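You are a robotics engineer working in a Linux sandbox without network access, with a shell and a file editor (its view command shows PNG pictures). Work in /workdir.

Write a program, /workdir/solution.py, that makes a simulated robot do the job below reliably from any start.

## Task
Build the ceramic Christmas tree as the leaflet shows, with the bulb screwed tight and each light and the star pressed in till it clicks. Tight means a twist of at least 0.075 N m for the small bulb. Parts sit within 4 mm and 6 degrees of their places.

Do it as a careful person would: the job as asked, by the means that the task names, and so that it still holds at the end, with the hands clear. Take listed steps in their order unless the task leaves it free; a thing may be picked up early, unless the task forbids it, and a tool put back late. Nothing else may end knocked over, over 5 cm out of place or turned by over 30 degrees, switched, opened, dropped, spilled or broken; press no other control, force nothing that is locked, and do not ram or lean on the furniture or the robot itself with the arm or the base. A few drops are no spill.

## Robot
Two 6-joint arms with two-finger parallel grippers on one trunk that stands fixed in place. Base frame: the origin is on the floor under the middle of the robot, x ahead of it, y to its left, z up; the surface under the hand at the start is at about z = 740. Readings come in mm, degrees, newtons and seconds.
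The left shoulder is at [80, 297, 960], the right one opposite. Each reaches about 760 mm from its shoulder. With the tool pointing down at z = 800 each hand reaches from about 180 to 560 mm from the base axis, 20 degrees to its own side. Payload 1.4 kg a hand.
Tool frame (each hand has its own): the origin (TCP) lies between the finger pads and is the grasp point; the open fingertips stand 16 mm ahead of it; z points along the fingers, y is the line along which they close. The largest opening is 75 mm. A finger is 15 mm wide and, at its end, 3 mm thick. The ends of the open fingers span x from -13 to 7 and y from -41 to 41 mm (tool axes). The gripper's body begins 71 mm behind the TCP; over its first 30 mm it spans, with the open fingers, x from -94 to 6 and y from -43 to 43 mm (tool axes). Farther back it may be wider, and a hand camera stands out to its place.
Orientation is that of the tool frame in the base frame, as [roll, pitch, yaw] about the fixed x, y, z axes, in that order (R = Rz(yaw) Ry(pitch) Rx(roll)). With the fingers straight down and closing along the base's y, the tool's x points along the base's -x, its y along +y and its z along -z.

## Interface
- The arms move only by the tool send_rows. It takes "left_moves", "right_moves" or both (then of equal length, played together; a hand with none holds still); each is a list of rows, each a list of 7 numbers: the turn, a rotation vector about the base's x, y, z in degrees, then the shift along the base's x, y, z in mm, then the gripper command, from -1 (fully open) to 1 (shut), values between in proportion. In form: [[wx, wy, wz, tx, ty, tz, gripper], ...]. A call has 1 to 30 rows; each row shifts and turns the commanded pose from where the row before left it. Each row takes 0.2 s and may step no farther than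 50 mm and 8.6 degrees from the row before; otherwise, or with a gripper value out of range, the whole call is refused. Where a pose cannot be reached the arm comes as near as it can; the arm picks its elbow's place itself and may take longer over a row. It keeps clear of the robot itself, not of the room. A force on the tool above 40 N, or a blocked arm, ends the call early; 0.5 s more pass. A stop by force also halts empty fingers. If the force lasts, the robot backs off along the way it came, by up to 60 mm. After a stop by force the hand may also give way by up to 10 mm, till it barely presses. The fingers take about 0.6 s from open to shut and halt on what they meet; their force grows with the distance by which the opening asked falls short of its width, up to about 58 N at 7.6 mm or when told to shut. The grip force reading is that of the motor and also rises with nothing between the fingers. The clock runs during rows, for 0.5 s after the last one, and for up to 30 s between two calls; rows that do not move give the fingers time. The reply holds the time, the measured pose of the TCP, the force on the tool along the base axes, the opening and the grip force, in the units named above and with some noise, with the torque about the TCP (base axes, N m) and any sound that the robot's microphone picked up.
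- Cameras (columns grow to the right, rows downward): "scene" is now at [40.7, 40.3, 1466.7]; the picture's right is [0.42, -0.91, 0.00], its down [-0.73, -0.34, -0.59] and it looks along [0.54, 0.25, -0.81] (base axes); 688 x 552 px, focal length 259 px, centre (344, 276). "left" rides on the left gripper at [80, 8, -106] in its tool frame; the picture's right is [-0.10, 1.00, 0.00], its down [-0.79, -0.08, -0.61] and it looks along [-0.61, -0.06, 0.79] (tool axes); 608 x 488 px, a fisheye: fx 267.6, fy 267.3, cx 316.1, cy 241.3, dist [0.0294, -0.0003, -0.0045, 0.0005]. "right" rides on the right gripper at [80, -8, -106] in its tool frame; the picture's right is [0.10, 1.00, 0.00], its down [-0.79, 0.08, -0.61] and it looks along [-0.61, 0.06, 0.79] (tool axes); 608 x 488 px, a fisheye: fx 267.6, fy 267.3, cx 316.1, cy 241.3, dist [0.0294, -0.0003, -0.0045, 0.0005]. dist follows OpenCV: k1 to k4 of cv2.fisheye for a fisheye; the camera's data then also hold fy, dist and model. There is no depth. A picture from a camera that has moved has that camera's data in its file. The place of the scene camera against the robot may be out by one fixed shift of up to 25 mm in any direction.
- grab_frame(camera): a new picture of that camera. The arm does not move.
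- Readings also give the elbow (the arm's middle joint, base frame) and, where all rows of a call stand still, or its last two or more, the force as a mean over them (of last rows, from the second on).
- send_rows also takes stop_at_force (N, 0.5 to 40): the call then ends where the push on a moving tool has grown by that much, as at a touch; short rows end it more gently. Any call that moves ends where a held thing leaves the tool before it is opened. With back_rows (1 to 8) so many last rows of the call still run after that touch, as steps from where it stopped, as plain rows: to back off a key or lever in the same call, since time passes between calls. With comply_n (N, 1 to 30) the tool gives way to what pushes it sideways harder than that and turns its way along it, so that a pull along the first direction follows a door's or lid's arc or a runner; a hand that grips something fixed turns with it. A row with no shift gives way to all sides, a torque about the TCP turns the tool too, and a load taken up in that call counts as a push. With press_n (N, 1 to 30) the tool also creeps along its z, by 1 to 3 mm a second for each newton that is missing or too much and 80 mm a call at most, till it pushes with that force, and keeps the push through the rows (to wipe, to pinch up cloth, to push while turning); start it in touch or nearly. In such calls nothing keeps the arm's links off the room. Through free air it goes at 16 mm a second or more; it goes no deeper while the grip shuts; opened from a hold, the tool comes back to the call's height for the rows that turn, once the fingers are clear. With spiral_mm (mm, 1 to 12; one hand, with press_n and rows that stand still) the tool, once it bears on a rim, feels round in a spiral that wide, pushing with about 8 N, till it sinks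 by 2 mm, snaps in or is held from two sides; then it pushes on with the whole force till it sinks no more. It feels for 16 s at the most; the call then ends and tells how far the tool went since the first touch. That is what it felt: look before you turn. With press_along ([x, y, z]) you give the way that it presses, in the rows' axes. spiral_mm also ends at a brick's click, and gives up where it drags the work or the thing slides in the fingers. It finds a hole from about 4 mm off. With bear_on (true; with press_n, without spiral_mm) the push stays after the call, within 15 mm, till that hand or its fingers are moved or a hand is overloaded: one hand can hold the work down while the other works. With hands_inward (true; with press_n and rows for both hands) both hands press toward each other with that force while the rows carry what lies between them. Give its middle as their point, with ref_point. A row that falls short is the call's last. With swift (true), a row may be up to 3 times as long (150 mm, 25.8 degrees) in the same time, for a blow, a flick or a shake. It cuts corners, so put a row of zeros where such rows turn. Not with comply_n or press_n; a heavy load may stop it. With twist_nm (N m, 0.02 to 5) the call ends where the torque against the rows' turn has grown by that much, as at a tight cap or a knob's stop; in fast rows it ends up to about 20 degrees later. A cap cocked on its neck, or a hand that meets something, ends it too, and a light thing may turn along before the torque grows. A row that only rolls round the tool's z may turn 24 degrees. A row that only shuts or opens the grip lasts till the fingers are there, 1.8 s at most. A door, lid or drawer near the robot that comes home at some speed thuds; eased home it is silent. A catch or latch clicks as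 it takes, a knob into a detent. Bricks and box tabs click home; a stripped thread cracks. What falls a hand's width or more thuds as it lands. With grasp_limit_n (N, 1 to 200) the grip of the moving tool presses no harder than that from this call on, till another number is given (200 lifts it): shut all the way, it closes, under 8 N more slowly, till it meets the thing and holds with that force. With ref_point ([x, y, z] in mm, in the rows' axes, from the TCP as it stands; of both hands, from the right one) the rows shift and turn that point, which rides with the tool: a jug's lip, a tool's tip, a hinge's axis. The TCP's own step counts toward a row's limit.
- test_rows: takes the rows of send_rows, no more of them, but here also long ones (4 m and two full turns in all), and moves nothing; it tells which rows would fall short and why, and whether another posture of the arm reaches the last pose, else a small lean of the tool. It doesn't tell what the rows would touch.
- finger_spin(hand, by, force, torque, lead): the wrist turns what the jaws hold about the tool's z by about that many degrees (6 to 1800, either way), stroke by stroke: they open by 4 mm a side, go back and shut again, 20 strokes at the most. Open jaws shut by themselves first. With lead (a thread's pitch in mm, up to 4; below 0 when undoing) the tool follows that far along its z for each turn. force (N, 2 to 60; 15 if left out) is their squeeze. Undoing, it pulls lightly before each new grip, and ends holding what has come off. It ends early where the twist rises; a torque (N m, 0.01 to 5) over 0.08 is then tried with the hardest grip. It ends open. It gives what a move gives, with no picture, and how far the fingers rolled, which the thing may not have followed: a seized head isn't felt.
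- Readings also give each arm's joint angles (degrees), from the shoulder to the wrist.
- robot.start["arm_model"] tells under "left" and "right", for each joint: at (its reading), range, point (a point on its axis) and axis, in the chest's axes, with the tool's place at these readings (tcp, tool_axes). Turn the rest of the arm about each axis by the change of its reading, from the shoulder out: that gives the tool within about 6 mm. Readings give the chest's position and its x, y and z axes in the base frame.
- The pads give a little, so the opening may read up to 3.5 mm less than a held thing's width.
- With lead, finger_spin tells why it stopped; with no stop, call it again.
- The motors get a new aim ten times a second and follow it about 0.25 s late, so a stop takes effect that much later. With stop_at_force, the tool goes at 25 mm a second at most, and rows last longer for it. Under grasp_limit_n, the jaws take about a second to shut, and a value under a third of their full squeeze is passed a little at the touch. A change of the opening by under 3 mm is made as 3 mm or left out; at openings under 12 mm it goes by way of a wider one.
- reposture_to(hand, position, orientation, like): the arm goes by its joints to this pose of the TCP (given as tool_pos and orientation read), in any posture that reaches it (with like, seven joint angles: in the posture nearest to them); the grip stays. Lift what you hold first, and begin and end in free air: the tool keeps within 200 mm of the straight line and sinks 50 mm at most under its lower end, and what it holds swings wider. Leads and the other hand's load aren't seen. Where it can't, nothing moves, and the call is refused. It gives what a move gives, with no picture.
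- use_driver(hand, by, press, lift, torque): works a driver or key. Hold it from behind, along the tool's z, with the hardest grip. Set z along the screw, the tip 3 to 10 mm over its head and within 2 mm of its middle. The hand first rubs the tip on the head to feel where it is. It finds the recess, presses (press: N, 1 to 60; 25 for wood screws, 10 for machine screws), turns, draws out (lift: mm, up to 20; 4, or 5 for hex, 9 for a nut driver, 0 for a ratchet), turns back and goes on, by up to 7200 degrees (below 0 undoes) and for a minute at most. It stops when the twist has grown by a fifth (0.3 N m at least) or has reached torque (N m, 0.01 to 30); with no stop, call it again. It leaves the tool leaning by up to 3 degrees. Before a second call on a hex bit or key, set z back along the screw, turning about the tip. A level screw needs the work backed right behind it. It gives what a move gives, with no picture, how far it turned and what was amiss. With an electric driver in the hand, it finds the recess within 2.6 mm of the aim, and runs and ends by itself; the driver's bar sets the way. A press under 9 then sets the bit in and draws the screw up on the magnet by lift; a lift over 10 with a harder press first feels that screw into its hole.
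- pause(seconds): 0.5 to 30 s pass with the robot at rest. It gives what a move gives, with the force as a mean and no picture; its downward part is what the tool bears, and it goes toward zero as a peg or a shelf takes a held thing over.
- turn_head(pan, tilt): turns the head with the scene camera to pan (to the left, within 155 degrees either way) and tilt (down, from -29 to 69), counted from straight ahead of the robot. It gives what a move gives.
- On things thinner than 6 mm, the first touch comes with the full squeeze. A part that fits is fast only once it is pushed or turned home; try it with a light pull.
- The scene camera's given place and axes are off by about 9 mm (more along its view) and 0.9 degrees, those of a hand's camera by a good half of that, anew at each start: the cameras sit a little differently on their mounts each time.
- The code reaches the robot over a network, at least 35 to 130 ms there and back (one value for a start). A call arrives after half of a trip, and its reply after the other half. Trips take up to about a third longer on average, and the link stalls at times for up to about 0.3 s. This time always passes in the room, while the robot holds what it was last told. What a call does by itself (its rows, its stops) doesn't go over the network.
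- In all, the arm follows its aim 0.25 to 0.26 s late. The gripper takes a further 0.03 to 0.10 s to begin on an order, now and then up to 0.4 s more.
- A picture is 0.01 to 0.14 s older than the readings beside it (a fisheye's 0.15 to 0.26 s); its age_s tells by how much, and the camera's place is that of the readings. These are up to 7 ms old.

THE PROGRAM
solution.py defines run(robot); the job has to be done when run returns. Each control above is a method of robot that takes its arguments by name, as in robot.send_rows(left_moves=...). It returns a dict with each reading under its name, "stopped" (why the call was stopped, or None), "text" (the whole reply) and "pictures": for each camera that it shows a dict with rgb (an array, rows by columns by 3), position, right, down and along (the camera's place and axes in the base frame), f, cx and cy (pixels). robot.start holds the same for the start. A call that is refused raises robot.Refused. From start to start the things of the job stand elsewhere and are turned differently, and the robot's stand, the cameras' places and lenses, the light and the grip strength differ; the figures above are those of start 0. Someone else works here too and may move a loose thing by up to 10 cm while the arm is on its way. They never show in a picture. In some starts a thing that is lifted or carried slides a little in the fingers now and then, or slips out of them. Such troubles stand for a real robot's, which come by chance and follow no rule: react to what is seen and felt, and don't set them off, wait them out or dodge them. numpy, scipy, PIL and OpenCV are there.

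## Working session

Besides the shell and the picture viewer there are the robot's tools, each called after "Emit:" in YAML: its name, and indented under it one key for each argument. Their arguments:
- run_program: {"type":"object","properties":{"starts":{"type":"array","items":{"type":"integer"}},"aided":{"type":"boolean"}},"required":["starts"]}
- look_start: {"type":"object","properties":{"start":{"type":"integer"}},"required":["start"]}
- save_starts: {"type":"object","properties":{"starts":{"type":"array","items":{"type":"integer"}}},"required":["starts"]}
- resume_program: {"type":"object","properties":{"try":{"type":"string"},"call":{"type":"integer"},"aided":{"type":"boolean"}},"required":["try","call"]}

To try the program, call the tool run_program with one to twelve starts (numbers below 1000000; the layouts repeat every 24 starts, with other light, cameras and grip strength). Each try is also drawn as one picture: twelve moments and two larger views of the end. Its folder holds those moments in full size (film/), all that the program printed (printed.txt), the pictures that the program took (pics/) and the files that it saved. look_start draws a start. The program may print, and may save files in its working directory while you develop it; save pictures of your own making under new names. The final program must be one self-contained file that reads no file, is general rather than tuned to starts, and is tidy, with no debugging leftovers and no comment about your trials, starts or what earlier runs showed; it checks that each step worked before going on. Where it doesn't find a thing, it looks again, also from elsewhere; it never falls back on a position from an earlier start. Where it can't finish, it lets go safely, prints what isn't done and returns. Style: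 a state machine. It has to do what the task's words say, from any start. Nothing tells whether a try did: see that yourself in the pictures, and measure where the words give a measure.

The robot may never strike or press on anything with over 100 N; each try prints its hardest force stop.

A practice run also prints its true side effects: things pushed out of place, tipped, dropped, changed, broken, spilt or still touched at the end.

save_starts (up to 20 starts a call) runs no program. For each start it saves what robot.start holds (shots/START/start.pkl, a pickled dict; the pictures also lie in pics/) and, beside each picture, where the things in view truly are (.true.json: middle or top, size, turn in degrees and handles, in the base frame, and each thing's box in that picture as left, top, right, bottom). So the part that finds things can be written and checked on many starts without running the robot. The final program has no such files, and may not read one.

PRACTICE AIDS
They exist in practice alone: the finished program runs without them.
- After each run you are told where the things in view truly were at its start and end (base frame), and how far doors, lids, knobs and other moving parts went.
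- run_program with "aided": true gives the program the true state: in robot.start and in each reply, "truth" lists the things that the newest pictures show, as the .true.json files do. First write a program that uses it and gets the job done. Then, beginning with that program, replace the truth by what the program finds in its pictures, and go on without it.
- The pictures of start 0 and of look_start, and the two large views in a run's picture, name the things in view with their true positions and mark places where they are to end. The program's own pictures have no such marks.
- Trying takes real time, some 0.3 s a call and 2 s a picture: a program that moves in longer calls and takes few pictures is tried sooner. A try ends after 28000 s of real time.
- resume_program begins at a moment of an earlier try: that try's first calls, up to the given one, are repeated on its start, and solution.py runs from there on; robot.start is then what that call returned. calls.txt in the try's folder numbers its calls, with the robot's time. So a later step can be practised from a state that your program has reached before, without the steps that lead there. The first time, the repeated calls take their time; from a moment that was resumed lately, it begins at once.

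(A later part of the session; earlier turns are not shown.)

```bash
cd /workdir; ls; wc -l dev/src/*.py; ls dev dev/ex
```

```text
__pycache__
dev
pics
runs
shots
solution.py
start0
    76 dev/src/10_geometry.py
   184 dev/src/20_arm.py
    94 dev/src/25_view.py
   105 dev/src/27_outline.py
   212 dev/src/28_things.py
   247 dev/src/30_rig.py
   164 dev/src/40_calibrate.py
   297 dev/src/50_find.py
   216 dev/src/55_plan.py
   226 dev/src/58_hands.py
   346 dev/src/60_builder.py
  2167 total
dev:
aims.py
build.sh
cal015.pkl
cal6.py
calib1.py
calib2.py
calib3.py
calib4.py
calib5.py
cam.py
d.sh
drawlib.py
dry.py
ex
exlib.py
kin.py
lib.py
mont.py
plot.py
resume.py
scenes.pkl
scenes.py
src
sub.py
t.py
t1.py
t2.py
t_ba.py
t_ba0.py
t_cal.py
t_clear.py
t_find.py
t_p.py
t_p2.py
tail.py
truecam.py
vis.py
x.sh
xhead.py
xlib.py

dev/ex:
d1.py
e1.py
e10.py
e11.py
e12.py
e13.py
e14.py
e15.py
e16.py
e17.py
e18.py
e19.py
e2.py
e3.py
e4.py
e5.py
e6.py
e7.py
e8.py
e9.py
fix038.py
skip.py
stop0.py
stop1.py
```

```bash
cd /workdir/dev; cat src/10_geometry.py src/20_arm.py src/25_view.py
```

```text
import collections
import copy
import heapq
import itertools

import cv2
import numpy as np
from scipy.spatial.distance import cdist
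from scipy.spatial.transform import Rotation

# ---------------------------------------------------------------- geometry

UP = np.array([0.0, 0.0, 1.0])
TABLE = 740.0


def turn(vector):
    """Rotation matrix of a rotation vector in degrees."""
    return cv2.Rodrigues(np.radians(np.asarray(vector, float)))[0]


def turn_of(matrix):
    """Rotation vector, in degrees, of a rotation matrix."""
    return Rotation.from_matrix(matrix).as_rotvec(degrees=True)


def unit(v):
    v = np.asarray(v, float)
    return v / np.linalg.norm(v, axis=-1, keepdims=True)


def cross(a, b):
    return np.array([a[1] * b[2] - a[2] * b[1], a[2] * b[0] - a[0] * b[2], a[0] * b[1] - a[1] * b[0]])


def heading(degrees):
    return np.array([np.cos(np.radians(degrees)), np.sin(np.radians(degrees)), 0.0])


def bearing(v):
    return float(np.degrees(np.arctan2(v[1], v[0])))


def apart(a, b):
    """Distance between two places as seen from above."""
    return float(np.hypot(a[0] - b[0], a[1] - b[1]))


def wrap(angle, period=360.0):
    return (angle + period / 2) % period - period / 2


def either_way(*sizes):
    return [0] + [sign * size for size in sizes for sign in (1, -1)]


def frame_along(axis):
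    """Some rotation whose z is the given axis."""
    axis = unit(axis)
    x = unit(cross(np.eye(3)[np.argmin(np.abs(axis))], axis))
    return np.array([x, cross(axis, x), axis]).T


def attitude(yaw, pitch=0.0, roll=0.0):
    """Tool rotation: fingers down, leaned toward the heading yaw by pitch, the camera trailing."""
    return turn([0, 0, yaw]) @ turn([0, -pitch, 0]) @ turn([roll, 0, 0]) @ np.diag([-1.0, 1.0, -1.0])


def least_squares(residual, x, step, rounds=5):
    """Gauss-Newton with forward differences of the given steps."""
    x = np.array(x, float)
    for _ in range(rounds):
        r = residual(x)
        jac = np.array([residual(x + e) - r for e in np.diag(step)]).T
        x = x - step * np.linalg.lstsq(jac, r, rcond=None)[0]
    return x, residual(x)


# ---------------------------------------------------------------- arms

JOINTS = [0, 1, 3, 4, 5, 6]
STRAIGHT = 17.0  # degrees at which the elbow is all but straight
DEAD_BAND = np.array([0.05, 0.2, 0.15, 0.45, 0.45, 0.45])  # degrees by which friction holds each joint back
PLAY = np.array([0.07, 0.0, 0.0, 0.03, 0.09, 0.08])  # degrees of backlash behind each motor
STIFFNESS = np.array([6.5, 6.5, 6.5, 0.21, 0.18, 0.18])  # N m a degree between aim and motor
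SAG = np.array([0.0, 0.045, 0.0, 0.42, 1.1, 0.0])  # degrees a N m between motor and link, under the arm's weight
YIELD = np.array([0.02, 0.02, 0.02, 0.85, 1.5, 0.0])  # the same under a load on the tool
# Calibration: joint offsets, camera shift and turn on its mount, shift and lean of the arm's foot.
SPREAD = np.array([2.5, 2.5, 2.5, 2.5, 2.5, 2.5, 6, 6, 6, 1.5, 1.5, 1.5, 10, 10, 5, 1, 1])
PAD = np.array([0.0, 0.0, 10.0])


def balls(*chains):
    """Balls as rows of x, y, z and radius, from chains given by their first ball, last ball and count."""
    return np.concatenate([np.linspace(first, last, count) for first, last, count in chains])


FINGER = balls(((5, 1.5, 15, 1.5), (-5, 1.5, 15, 1.5), 3),
               ((5, 1, 7, 1), (5, 1, -70, 1), 9), ((5, 4, 7, 1), (5, 21, -65, 1), 9),
               ((-11, 1, 8, 1), (-92, 1, -68, 1), 13), ((-11, 3.5, 8, 1), (-92, 12, -68, 1), 13),
               ((-8, 6, -15, 5), (-30, 10, -60, 10), 4), ((-45, 7, -50, 7), (-65, 7, -65, 7), 2))
HAND = balls(((-10, -38, -85, 14), (-10, 38, -85, 14), 5), ((-78, -38, -85, 14), (-78, 38, -85, 14), 5),
             ((-44, 0, -105, 42), (-44, 0, -240, 48), 5), ((-10, 0, -115, 6), (65, 0, -113, 10), 7))


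class Arm:
    """Kinematics of one arm, both as its motors read it and as it truly stands."""

    def __init__(self, name, start):
        self.name, self.side = name, 1 if name == "left" else -1
        model, chest = start["arm_model"][name], np.array(start["chest position"], float)
        self.home = np.array(model["at"], float)[JOINTS]
        self.limits = np.array(model["range"], float)[JOINTS]
        self.points = np.array(model["point"], float)[JOINTS] + chest
        self.axes = unit(np.array(model["axis"], float)[JOINTS])
        self.tcp = np.array(model["tcp"], float) + chest
        self.tool = Rotation.from_matrix(np.array(model["tool_axes"]).T).as_matrix()
        self.foot = self.points[0]
        self.calibration, self.gains = np.zeros(17), None
        self.q, self.drift, self.grip = self.home.copy(), np.zeros(6), -1.0
        self.lag, self.push = {1: DEAD_BAND.copy(), -1: -DEAD_BAND}, None
        self.read(start)
        self.aim = self.q.copy()
        self.let_go()
        position, rotation = self.forward(self.q)
        picture = start["pictures"][name]
        self.lens_at = rotation.T @ (np.array(picture["position"]) - position)
        self.lens_axes = rotation.T @ picture_axes(picture)

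    def chain(self, q):
        rotation, shift, points, axes = np.eye(3), np.zeros(3), [], []
        for point, axis, angle in zip(self.points, self.axes, q - self.home):
            points.append(rotation @ point + shift)
            axes.append(rotation @ axis)
            step = turn(axis * angle)
            shift = shift + rotation @ (point - step @ point)
            rotation = rotation @ step
        return rotation @ self.tcp + shift, rotation @ self.tool, np.array(points), np.array(axes)

    def forward(self, q):
        return self.chain(q)[:2]

    def inverse(self, position, rotation, q):
        """Joint angles near q for a pose as read, and what is left of the error."""
        q, weight, left = np.array(q, float), np.array([1, 1, 1, 4, 4, 4.0]), []
        for _ in range(30):
            at, facing, points, axes = self.chain(q)
            miss = cv2.Rodrigues(rotation @ facing.T)[0][:, 0]
            error = np.r_[position - at, np.degrees(miss)] * weight
            left.append(np.linalg.norm(error))
            if left[-1] < 0.01 or (len(left) > 8 and left[-1] > 0.9 * left[-4]):
                break
            jac = np.vstack([np.radians(np.cross(axes, at - points).T), axes.T]) * weight[:, None]
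            step = np.linalg.solve(jac.T @ jac + (0.002 + 0.05 * min(left[-1], 20)) * np.eye(6), jac.T @ error)
            q = np.clip(q + step * min(1, 25 / np.abs(step).max()), *self.limits.T)
        return q, left[-1]

    def read(self, reply):
        """Take new readings, and from their change the side on which each joint's play lies."""
        self.force = np.array(reply[self.name + "_ft_force"], float)
        self.gap = float(reply[self.name + "_finger_gap"])
        rotation = Rotation.from_euler("xyz", reply[self.name + "_orientation"], degrees=True).as_matrix()
        rough = np.array(reply[self.name + "_joint angles"], float)[JOINTS]
        q = self.inverse(np.array(reply[self.name + "_tool_pos"], float), rotation, rough)[0]
        self.drift = np.clip(self.drift + np.where(np.abs(q - self.q) > 0.08, q - self.q, 0) / 0.12, -1, 1)
        self.q = q

    def torques(self, q, force, point=PAD):
        """What each joint has to give for a point of the tool to exert a force."""
        at, facing, points, axes = self.chain(q)
        return np.cross(axes, at + facing @ point - points) @ force / 1000

    def effort(self):
        """What each joint gives toward a push."""
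        return (self.aim - self.q) * STIFFNESS * bool(self.push)

    def bend(self, q, drift):
        """How far the links lie from the motors under their weight and that of the load, and by their play."""
        at, facing, points, axes = self.chain(q)
        centres = np.vstack([(points[1:5] + points[2:6]) / 2, at + facing @ [-38, 0, -105], at + facing @ PAD])
        weights = np.array([11.8, 8.8, 4.4, 3.9, 6.9, self.weight]) / 1000
        torque = np.zeros(6)
        for i in (1, 3, 4):
            torque[i] = axes[i] @ cross(UP, weights[i - 1:] @ (centres[i - 1:] - points[i]))
        return SAG * torque - PLAY * drift

    def true_pose(self, bent, calibration):
        position, rotation = self.forward(bent + calibration[:6])
        lean = turn([calibration[15], calibration[16], 0])
        return self.foot + lean @ (position - self.foot) + calibration[12:15], lean @ rotation

    def pose(self, q=None):
        """True pose of the tool, now or at the given motor angles."""
        drift = self.drift if q is None else 0.0
        q = self.q if q is None else q
        return self.true_pose(q + self.bend(q, drift), self.calibration)

    def where(self, point):
        """True place of a point of the tool."""
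        position, rotation = self.pose()
        return position + rotation @ point

    def mount(self, calibration=None):
        """True place and axes of the camera in the tool frame."""
        c = self.calibration if calibration is None else calibration
        return self.lens_at + c[6:9], turn(c[9:12]) @ self.lens_axes

    def solve(self, position, rotation, seed=None, spare=1.0):
        """Motor angles for a true pose, or None where it lies out of reach."""
        c = self.calibration
        lean = turn([c[15], c[16], 0]).T
        position = self.foot + lean @ (np.asarray(position, float) - c[12:15] - self.foot)
        bent, error = self.inverse(position, lean @ rotation, self.home if seed is None else seed)
        q = bent - c[:6]
        margin = min((q - self.limits[:, 0]).min(), (self.limits[:, 1] - q).min(), (q[2] - STRAIGHT) / 4)
        if error > 0.3 or margin < spare:
            return None
        return q - self.bend(q, 0.0)

    def hand(self, position, rotation, gap):
        """Balls that cover the hand at a pose."""
        finger = FINGER + [0, gap / 2, 0, 0]
        return placed(np.vstack([finger, finger * [1, -1, 1, 1], HAND, [*self.lens_at, 16]]), position, rotation)

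    def body(self, q, gap=None):
        """Balls that cover the hand, its load and, last, the forearm."""
        points = self.chain(q)[2] + self.calibration[12:15]
        forearm = balls(((*points[2], 50), (*points[3], 45), 6))
        pose = self.pose(q)
        return np.vstack([self.hand(*pose, self.gap if gap is None else gap), placed(self.bulk, *pose), forearm])

    def berth(self):
        """Balls that the other arm keeps out of: the robot wants more room round wrist and forearm."""
        body = self.body(self.q)
        body[body[:, 3] > 44, 3] += 35
        return body

    def take_up(self, thing, hold):
        """Note that the hand holds a thing, and how that lies in it: the fingers have drawn it to their middle."""
        position, rotation = self.pose()
        self.held, self.hold, self.held_axes = thing, hold, rotation.T @ thing.axes
        self.held_at = rotation.T @ (thing.foot - position) - [0, rotation[:, 1] @ (thing.middle - position), 0]
        self.bulk, self.taken_from = placed(thing.bulk(), self.held_at, self.held_axes), thing.foot.copy()

    def holding_upright(self, foot, yaw):
        """Pose of the tool, at a heading, with which what it holds stands upright on a place."""
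        down = -self.held_axes[:, 2]
        rotation = attitude(yaw, np.degrees(np.arctan2(down[0], down[2])))
        return foot - rotation @ self.held_at, rotation

    def let_go(self):
        self.held, self.weight, self.bulk = None, 0.0, np.zeros((0, 4))


def placed(rows, position, rotation):
    return np.c_[rows[:, :3] @ rotation.T + position, rows[:, 3]]


def picture_axes(picture):
    return Rotation.from_matrix(np.array([picture["right"], picture["down"], picture["along"]]).T).as_matrix()


# ---------------------------------------------------------------- pictures

class View:
    """One picture of a hand's fisheye camera, with the pose it was taken from."""

    def __init__(self, picture, arm):
        self.arm, self.rgb = arm, np.asarray(picture["rgb"], np.float32)
        self.focal = np.array([picture["f"], picture["fy"]], float)
        self.centre = np.array([picture["cx"], picture["cy"]], float)
        self.dist = np.array(picture["dist"], float)
        q = arm.inverse(arm.forward(arm.q)[0], picture_axes(picture) @ arm.lens_axes.T, arm.q)[0]
        self.bent = q + arm.bend(q, arm.drift) - YIELD * arm.effort()
        self.place()
        if arm.gains is None:
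            arm.gains = white_balance(self)
        self.rgb = self.rgb * arm.gains

    def place(self, calibration=None):
        """Work out where tool and camera truly stood."""
        calibration = self.arm.calibration if calibration is None else calibration
        self.tool_at, self.tool_axes = self.arm.true_pose(self.bent, calibration)
        at, axes = self.arm.mount(calibration)
        self.at, self.axes = self.tool_at + self.tool_axes @ at, self.tool_axes @ axes

    def stretch(self, angle):
        k, square = self.dist, angle * angle
        return 1 + square * (k[0] + square * (k[1] + square * (k[2] + square * k[3])))

    def project(self, points):
        local = (np.asarray(points, float) - self.at) @ self.axes
        radius = np.hypot(local[..., 0], local[..., 1])
        angle = np.minimum(np.arctan2(radius, local[..., 2]), 1.6)
        scale = angle * self.stretch(angle) / np.maximum(radius, 1e-9)
        return local[..., :2] * scale[..., None] * self.focal + self.centre

    def rays(self, pixels):
        flat = (np.asarray(pixels, float) - self.centre) / self.focal
        radius = np.linalg.norm(flat, axis=-1)
        angle = radius
        for _ in range(5):
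            angle = radius / self.stretch(angle)
        scale = np.sin(angle) / np.maximum(radius, 1e-9)
        return np.concatenate([flat * scale[..., None], np.cos(angle)[..., None]], -1) @ self.axes.T

    def on_level(self, pixels, z):
        rays = self.rays(pixels)
        return self.at + rays * ((z - self.at[2]) / np.minimum(rays[..., 2], -1e-3))[..., None]

    def sample(self, points):
        """Colours seen at an array (rows by columns) of points."""
        pixels = self.project(points).astype(np.float32)
        return cv2.remap(self.rgb, pixels[..., 0], pixels[..., 1], cv2.INTER_LINEAR)

    def plan(self, middle, reach, step):
        """The level through middle as seen from above, and the point under each of its pixels."""
        span = np.arange(-reach, reach + step / 2, step)
        points = np.stack([*np.meshgrid(span, span, indexing="ij"), np.zeros((len(span),) * 2)], -1) + middle
        return self.sample(points), points


def white_balance(view):
    """Gains that make the table a neutral grey."""
    patch = view.plan(np.array([480.0, 130.0, TABLE]), 180, 5)[0].reshape(-1, 3)
    level = patch.mean(1)
    grey = patch[(level > 90) & (level < 245) & (np.ptp(patch, axis=1) < 0.3 * level)]
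    white = np.median(grey, 0) if len(grey) > 100 else np.ones(3)
    return (white.mean() / white).astype(np.float32)


def disc(radius, step, inner=0.0, sector=None):
    """Averaging kernel over a disc, a ring or a sixth of a ring."""
    half = int(np.ceil(radius / step))
    x, y = np.mgrid[-half:half + 1, -half:half + 1] * step
    r = np.hypot(x, y)
    weight = np.clip((radius - r) / step + 0.5, 0, 1) * np.clip((r - inner) / step + 0.5 + (inner == 0), 0, 1)
    if sector is not None:
        weight = weight * (np.abs(wrap(np.degrees(np.arctan2(y, x)) - 60 * sector)) <= 30)
    return (weight / weight.sum()).astype(np.float32)


def peaks(score, points, least, apart):
    """Places of a map's local maxima, to a fraction of a pixel, strongest first."""
    top = (score >= cv2.dilate(score, np.ones((apart, apart), np.uint8))) & (score > least)
    top[:1], top[-1:], top[:, :1], top[:, -1:] = False, False, False, False
    found = []
    for i, j in sorted(zip(*np.nonzero(top)), key=lambda ij: -score[ij]):
        place = points[i, j].copy()
        for a, b in ((1, 0), (0, 1)):
            low, mid, high = score[i - a, j - b], score[i, j], score[i + a, j + b]
            place += (points[i + a, j + b] - points[i, j]) * 0.5 * (high - low) / max(2 * mid - low - high, 1e-6)
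        found.append(place)
    return np.array(found).reshape(-1, 3)
```

```bash
cd /workdir/dev; cat src/27_outline.py src/28_things.py
```

```text
# ---------------------------------------------------------------- outlines

def lathe(*profiles):
    """A round shape as convex pieces, each from a list of (distance along z, radius)."""
    angles = np.arange(32) * np.pi / 16
    return [np.array([(r * np.cos(a), r * np.sin(a), s) for s, r in profile for a in angles]) for profile in profiles]


def star_point(angle):
    """One of the star's five points as a convex piece. The star's plane is that of x and z."""
    corners = [(0, 0), (angle - 36, 9.2), (angle, 20.5), (angle + 36, 9.2)]
    return np.array([(r * heading(a)[1], y, 36 + r * heading(a)[0]) for a, r in corners for y in (-3.5, 3.5)])


PEG = [(0, 2.0), (0.7, 2.45), (12, 2.45)]
LIGHT_BODY = [(11.5, 5.6), (14, 5.85), (23, 5.85), (26, 5.45), (29, 4.85), (32, 4.15), (35, 3.05), (38, 1.7), (40, 0.5)]
BULB_CAP = [(0, 4.6), (1, 5.5), (11, 5.5)]
BULB_GLASS = [(11, 7.0), (16, 9.2), (22, 10.7), (28, 11), (34, 10.4), (40, 8.6), (46, 6), (50, 3.8), (51, 2)]
STAR_NECK = [(11.5, 5.3), (28, 3.4)]
SOCKET = lathe([(-12.6, 7.3), (0, 7.3)])
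WELL = lathe([(0, 20.3)])
SOCKET_HOLE = lathe([(-0.6, 2.9)])


def tint(rgb, colour):
    """How much of a colour each pixel holds."""
    red, green, blue = np.moveaxis(rgb, -1, 0)
    if colour == "red":
        return np.maximum(red - 1.45 * np.maximum(green, blue), 0)
    if colour == "yellow":
        return np.maximum(np.minimum(red, green) - blue - 0.9 * np.abs(red - green), 0)
    if colour == "gold":
        return np.maximum(np.minimum(red, green) - blue, 0)
    if colour == "blue":
        return np.maximum(blue - np.maximum(red, green), 0)
    if colour == "green":
        return np.maximum(green - np.maximum(red, blue), 0)
    if colour == "cream":
        return np.minimum(blue + 3 * (red - blue), 3 * blue - red)
    return rgb.min(-1) * (1 if colour == "white" else -1)


def outline(view, shape, origin, axes=np.eye(3)):
    """Points on the outline of a shape in a picture, and the outward direction at each of them."""
    pieces = []
    for piece in shape:
        points = origin + piece @ axes.T
        hull = points[cv2.convexHull(view.project(points).astype(np.float32), returnPoints=False)[:, 0]]
        pieces.append((hull, view.project(hull)))
    samples, normals = [], []
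    for hull, pixels in pieces:
        sides = np.roll(pixels, -1, 0) - pixels
        lengths = np.hypot(*sides.T) + 1e-9
        ends = np.cumsum(lengths)
        along = np.linspace(0, ends[-1], int(np.clip(ends[-1] / 1.5, 12, 90)), endpoint=False)
        k = np.searchsorted(ends, along)
        points = hull[k] + (np.roll(hull, -1, 0) - hull)[k] * (1 - (ends[k] - along) / lengths[k])[:, None]
        free = [all(cv2.pointPolygonTest(other.astype(np.float32), tuple(map(float, pixel)), True) < -0.3
                    for _, other in pieces if other is not pixels) for pixel in view.project(points)]
        samples.append(points[free])
        normals.append((sides[k, ::-1] * [1, -1] / lengths[k, None])[free])
    return np.concatenate(samples), np.concatenate(normals)


def fit_edges(view, colour, points, normals, moves, rounds=4):
    """Shift an outline onto the edges of a colour by a blend of moves, each given at its full size.

    Returns the share of each move, the mean strength of the edges and the part of the outline that has one.
    """
    pixels = view.project(points)
    flows = [(view.project(points + move) - view.project(points - move)) / 2 for move in moves]
    flows = np.array([*flows, normals])
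    spans = np.linalg.norm(flows, axis=2).max(1)
    size = np.array(view.rgb.shape[1::-1])
    low = np.clip(pixels.min(0) - 1.5 * spans.sum() - 8, 0, size - 8).astype(int)
    high = np.clip(pixels.max(0) + 1.5 * spans.sum() + 8, low + 8, size).astype(int)
    image = tint(view.rgb[low[1]:high[1], low[0]:high[0]], colour)
    best, size = np.zeros(len(flows)), np.ones(len(flows))
    for _ in range(rounds):
        counts = np.clip(np.ceil(size * spans / 1.3), 2, (12, 12, 5)[len(moves) - 1]).astype(int)
        counts[-1] = 1
        smooth = cv2.GaussianBlur(image, (0, 0), np.clip(0.7 * (size * spans / counts).max(), 0.7, 3))
        axes = [np.linspace(-s, s, 2 * n + 1) for s, n in zip(size, counts)]
        grid = best + np.stack(np.meshgrid(*axes), -1).reshape(-1, len(flows))
        at = (pixels - low + np.tensordot(grid, flows, 1)).astype(np.float32)
        slope = -sum(cv2.remap(cv2.Scharr(smooth, -1, 1 - k, k, scale=1 / 32), at[..., 0], at[..., 1],
                               cv2.INTER_CUBIC) * normals[:, k] for k in range(2))
        score = (slope / np.sqrt(np.abs(slope) + 3)).mean(1)
        best, size, edges = grid[score.argmax()], 0.8 * size / np.maximum(counts, 2), slope[score.argmax()]
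    return best[:-1], score.max(), (edges > 2.0).mean()


def sight(view, colour, shape, origin, reach, axes=np.eye(3)):
    """Find a shape within reach of origin, across the line of sight. Returns its place and the edges' part."""
    across = frame_along(origin - view.at)[:, :2].T * reach
    shares, _, part = fit_edges(view, colour, *outline(view, shape, origin, axes), across)
    return origin + shares @ across, part


def crossing(first, a, second, b):
    """Where the bearings of two sighted places cross, at the height that the first view gives."""
    u, v = a - first.at, b - second.at
    return first.at + u * np.linalg.solve(np.array([u[:2], -v[:2]]).T, (second.at - first.at)[:2])[0]


# ---------------------------------------------------------------- things

BOARD_TOP = 758.4
BOARD_HOLES = np.array([(40.0 * i, -34.0 * j, 0.0) for i in range(3) for j in range(6 - i)])
BOARD_MIDDLE, BOARD_HALF = np.array([55.0, -84.0, 0.0]), np.array([85.0, 105.0])
STAR_HOLE = np.array([120.0, -34.0, 0.0])
PEG_LENGTH = 11.5
COLOURS = ("red", "yellow", "blue")
NAMES = {"bulb": "bulb", "star": "star", **{colour: colour + " light" for colour in COLOURS}}


def on_board(board, points):
    """Points given from the board's first hole, in the base frame. A board is x, y and its turn."""
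    return np.asarray(points, float) @ turn([0, 0, board[2]]).T + [board[0], board[1], BOARD_TOP]


def level_at(board, place, inset=0.0):
    """Height of what a thing lies on at a place: the board or the table."""
    local = (place - on_board(board, BOARD_MIDDLE)) @ turn([0, 0, board[2]])
    return BOARD_TOP if np.all(np.abs(local[:2]) < BOARD_HALF - inset) else TABLE


class Piece:
    """A light, the bulb or the star: the end of its peg or cap, and its axes, z toward its tip."""

    def __init__(self, kind, foot, axes):
        self.kind, self.foot, self.axes = kind, np.array(foot, float), axes
        self.view, self.score, self.part, self.quality = None, 0.0, 0.0, 0.0
        self.shape, self.end, self.length, self.radius, self.waist, self.droop = FORMS.get(kind, FORMS["light"])
        self.colour, self.end_colour = {"bulb": ("cream", "gold"), "star": ("yellow",) * 2}.get(kind, (kind,) * 2)
        self.name, self.weight = NAMES[kind], 0.0

    @classmethod
    def laid(cls, kind, middle, yaw, level):
        """A piece that lies on a level with its tip toward yaw."""
        piece = cls(kind, middle, np.eye(3))
        piece.axes = turn([0, 0, yaw]) @ turn([0, 90 + piece.droop, 0])
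        piece.foot = np.r_[middle[:2], level + piece.radius] - piece.waist * piece.axes[:, 2]
        return piece

    @classmethod
    def stood(cls, kind, mouth, yaw=0.0):
        """A piece that stands in a hole, which hides its peg."""
        piece = cls(kind, mouth - PEG_LENGTH * UP, turn([0, 0, yaw]))
        piece.shape = piece.shape[1:] if kind in COLOURS else piece.shape
        return piece

    @property
    def middle(self):
        return self.foot + self.waist * self.axes[:, 2]

    @property
    def lying(self):
        return bool(self.axes[2, 2] < 0.5)

    @property
    def yaw(self):
        return bearing(self.axes[:, 2 if self.lying else 0])

    def grasp(self, yaw, pitch, slide=0.0):
        """Pose of the tool that takes it, slide mm toward its tip. Where it lies, the fingers go down to its level."""
        rotation, middle = attitude(yaw, pitch), self.middle + slide * self.axes[:, 2]
        if not self.lying:
            return middle - rotation @ ([0, 0, 10] if self.kind == "star" else [0.5, 0, 14]), rotation
        position = middle - rotation @ [np.clip(pitch / 5, 0, 6), 0, 16]
        position[2] = self.middle[2] - self.radius - (FINGER[:, :3] @ rotation[2] - FINGER[:, 3]).min()
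        return position, rotation

    def bulk(self):
        """Balls that cover it, in its own axes."""
        if self.kind == "star":
            return balls(((0, 0, 3, 3), (0, 0, 52, 5), 7), ((-16, 0, 41, 5), (16, 0, 41, 5), 5),
                         ((-10, 0, 23, 5), (10, 0, 23, 5), 2))
        return balls(((0, 0, 2, self.radius / 2), (0, 0, self.waist - 5, self.radius), 4),
                     ((0, 0, self.waist, self.radius), (0, 0, self.length - 3, self.radius / 2), 5))


# Shape, shape of the lower end, length, radius, where the fingers take it, and how far its tip hangs when it lies.
FORMS = {"light": (lathe(PEG, LIGHT_BODY), lathe(PEG, [*LIGHT_BODY[:2], (17, 5.85)]), 40.0, 5.85, 19.5, 0.0),
         "bulb": (lathe(BULB_GLASS), lathe(BULB_CAP), 51.0, 11.0, 26.0, 4.0),
         "star": (lathe(STAR_NECK) + [star_point(72 * k) for k in range(5)], lathe(PEG, STAR_NECK),
                  56.5, 3.5, 37.0, 0.0)}


class Tier:
    """The base or a tier of the tree: the middle of its foot and its axes, x toward its first socket."""

    def __init__(self, name, colour, count, ring, mouth, height, collar, shoulder, seat, weight):
        self.kind, self.name, self.colour, self.count, self.ring, self.mouth = "tier", name, colour, count, ring, mouth
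        self.height, self.collar, self.shoulder, self.seat, self.weight = height, collar, shoulder, seat, weight
        self.foot, self.axes, self.stacked, self.filled, self.radius = None, np.eye(3), False, [], collar

    @property
    def yaw(self):
        return bearing(self.axes[:, 0])

    @property
    def level(self):
        return self.seat if self.stacked else TABLE

    @property
    def middle(self):
        """Where the fingers take it."""
        return self.foot + UP * (self.height - (4 if self.collar > 10 else 7))

    def grasp(self, yaw, pitch, slide=0.0):
        """Pose of the tool that takes it, slide mm higher. Fingers that reach far out take it with their ends."""
        rotation = attitude(yaw, pitch)
        return self.middle + slide * UP - rotation @ (PAD + [0, 0, 4 * (pitch > 70)]), rotation

    def at(self, place, sockets=1):
        """A copy that stands in the tree at a place with all its lights; with more sockets it covers any turn."""
        ghost = copy.copy(self)
        ghost.foot, ghost.count = np.r_[place[:2], self.seat], self.count * sockets
        ghost.filled = range(ghost.count)
        return ghost

    def mouths(self):
        """Mouths of the sockets, in its own axes."""
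        return np.array([self.ring * heading(360 * k / self.count) + self.mouth * UP for k in range(self.count)])

    def fittings(self):
        """Balls that cover the sockets and the lights in them, in its own axes."""
        rows = [[*(mouth + rise * UP), radius] for k, mouth in enumerate(self.mouths())
                for rise, radius in [(-6, 9)] + [(4, 6), (12, 6), (19, 5), (25, 3.5)] * (k in self.filled)]
        return np.array(rows).reshape(-1, 4)

    def bulk(self):
        rim = [[*((self.ring - 18) * heading(a) + 12 * UP), 12] for a in range(0, 360, 20)]
        return np.vstack([rim, [0, 0, 15, 15], self.fittings()])

    def distance(self, points):
        """About how far points lie from its body and collar."""
        r, z = np.hypot(*(points - self.foot)[:, :2].T), points[:, 2] - self.foot[2]
        wide, narrow, low, high = self.ring - 6, self.shoulder, 24, self.height - (13 if self.collar > 10 else 22)
        slope = ((r - wide) * (high - low) + (z - low) * (wide - narrow)) / np.hypot(high - low, wide - narrow)
        body = np.maximum(np.maximum(r - wide, z - high), slope)
        return np.maximum(np.minimum(body, np.maximum(r - self.collar, z - self.height)), -z)


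class Scene:
    """What is known to stand on the table."""

    def __init__(self):
        self.board, self.leaflet, self.extent, self.pieces = None, None, None, []
        self.base = Tier("base", None, 0, 78.0, 0.0, 47.0, 27.0, 52.0, TABLE, 10.0)
        self.tiers = [Tier("large tier", "red", 6, 89.0, 23.2, 72.0, 25.0, 39.0, 775.0, 4.3),
                      Tier("middle tier", "yellow", 5, 67.0, 22.7, 66.0, 17.0, 31.0, 833.0, 2.5),
                      Tier("small tier", "blue", 4, 46.5, 21.4, 82.0, 9.3, 14.0, 885.0, 1.5)]
        self.fitted, self.failures = [], []

    def loose(self, *kinds):
        return [piece for piece in self.pieces if piece.kind in kinds]

    def carry_along(self, tier):
        """The whole tree stands where this part of it does."""
        for thing in [self.base, *[tier for tier in self.tiers if tier.stacked], *self.fitted]:
            thing.foot[:2] = tier.foot[:2]

    def obstacles(self, *without):
        things = [t for t in [self.base, *self.tiers, *self.pieces, *self.fitted]
                  if t.foot is not None and t not in without]
        boxes = [TRUNK] + [self.leaflet] * (self.leaflet is not None)
        if self.extent is None:
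            return Obstacles(things, boxes + [UNSEEN])
        return Obstacles(things, boxes + [(on_board(self.board, BOARD_MIDDLE), self.board[2], BOARD_HALF)])

    def places(self):
        """Level places to lay a piece on: on the board first, then on the table among where things were seen."""
        places = list(on_board(self.board, [(x, y, 0) for x in (10, 55, 100) for y in (-150, -105, -60, -20)]))
        table = [np.array([x, y, TABLE]) for x in range(270, 600, 45) for y in range(-330, 620, 45)]
        table = [place for place in table if level_at(self.board, place, -35) == TABLE
                 and cv2.pointPolygonTest(self.extent, tuple(place[:2]), False) > 0]
        return places + sorted(table, key=lambda place: apart(place, places[1]))


# Boxes that stand on the floor: the middle of the top, the turn and half the sides.
TRUNK = (np.array([0.0, 0.0, 925.0]), 0.0, np.array([135.0, 350.0]))
UNSEEN = (np.array([500.0, 200.0, 825.0]), 0.0, np.array([400.0, 700.0]))


class Obstacles:
    """Things to keep clear of."""

    def __init__(self, things, boxes, extra=np.zeros((0, 4))):
        self.things, self.boxes, self.extra = things, boxes, extra
        self.tiers = [t for t in things if isinstance(t, Tier)]
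        self.balls = np.vstack([extra] + [placed(t.fittings() if t in self.tiers else t.bulk(), t.foot, t.axes)
                                          for t in things])

    def plus(self, extra=np.zeros((0, 4)), things=()):
        return Obstacles([*self.things, *things], self.boxes, np.vstack([self.extra, extra]))

    def room(self, body):
        """The least distance between the given balls and anything else."""
        points = body[:, :3]
        distance = points[:, 2] - TABLE
        for top, yaw, half in self.boxes:
            local = (points - top) @ turn([0, 0, yaw])
            beyond = np.c_[np.abs(local[:, :2]) - half, local[:, 2]]
            outside = np.linalg.norm(np.maximum(beyond, 0), axis=1)
            distance = np.minimum(distance, outside + np.minimum(beyond.max(1), 0))
        for tier in self.tiers:
            distance = np.minimum(distance, tier.distance(points))
        return min((distance - body[:, 3]).min(), between(body, self.balls))


def between(first, second):
    """The least distance between two sets of balls."""
    return (cdist(first[:, :3], second[:, :3]) - first[:, 3:] - second[:, 3]).min(initial=1000.0)
```

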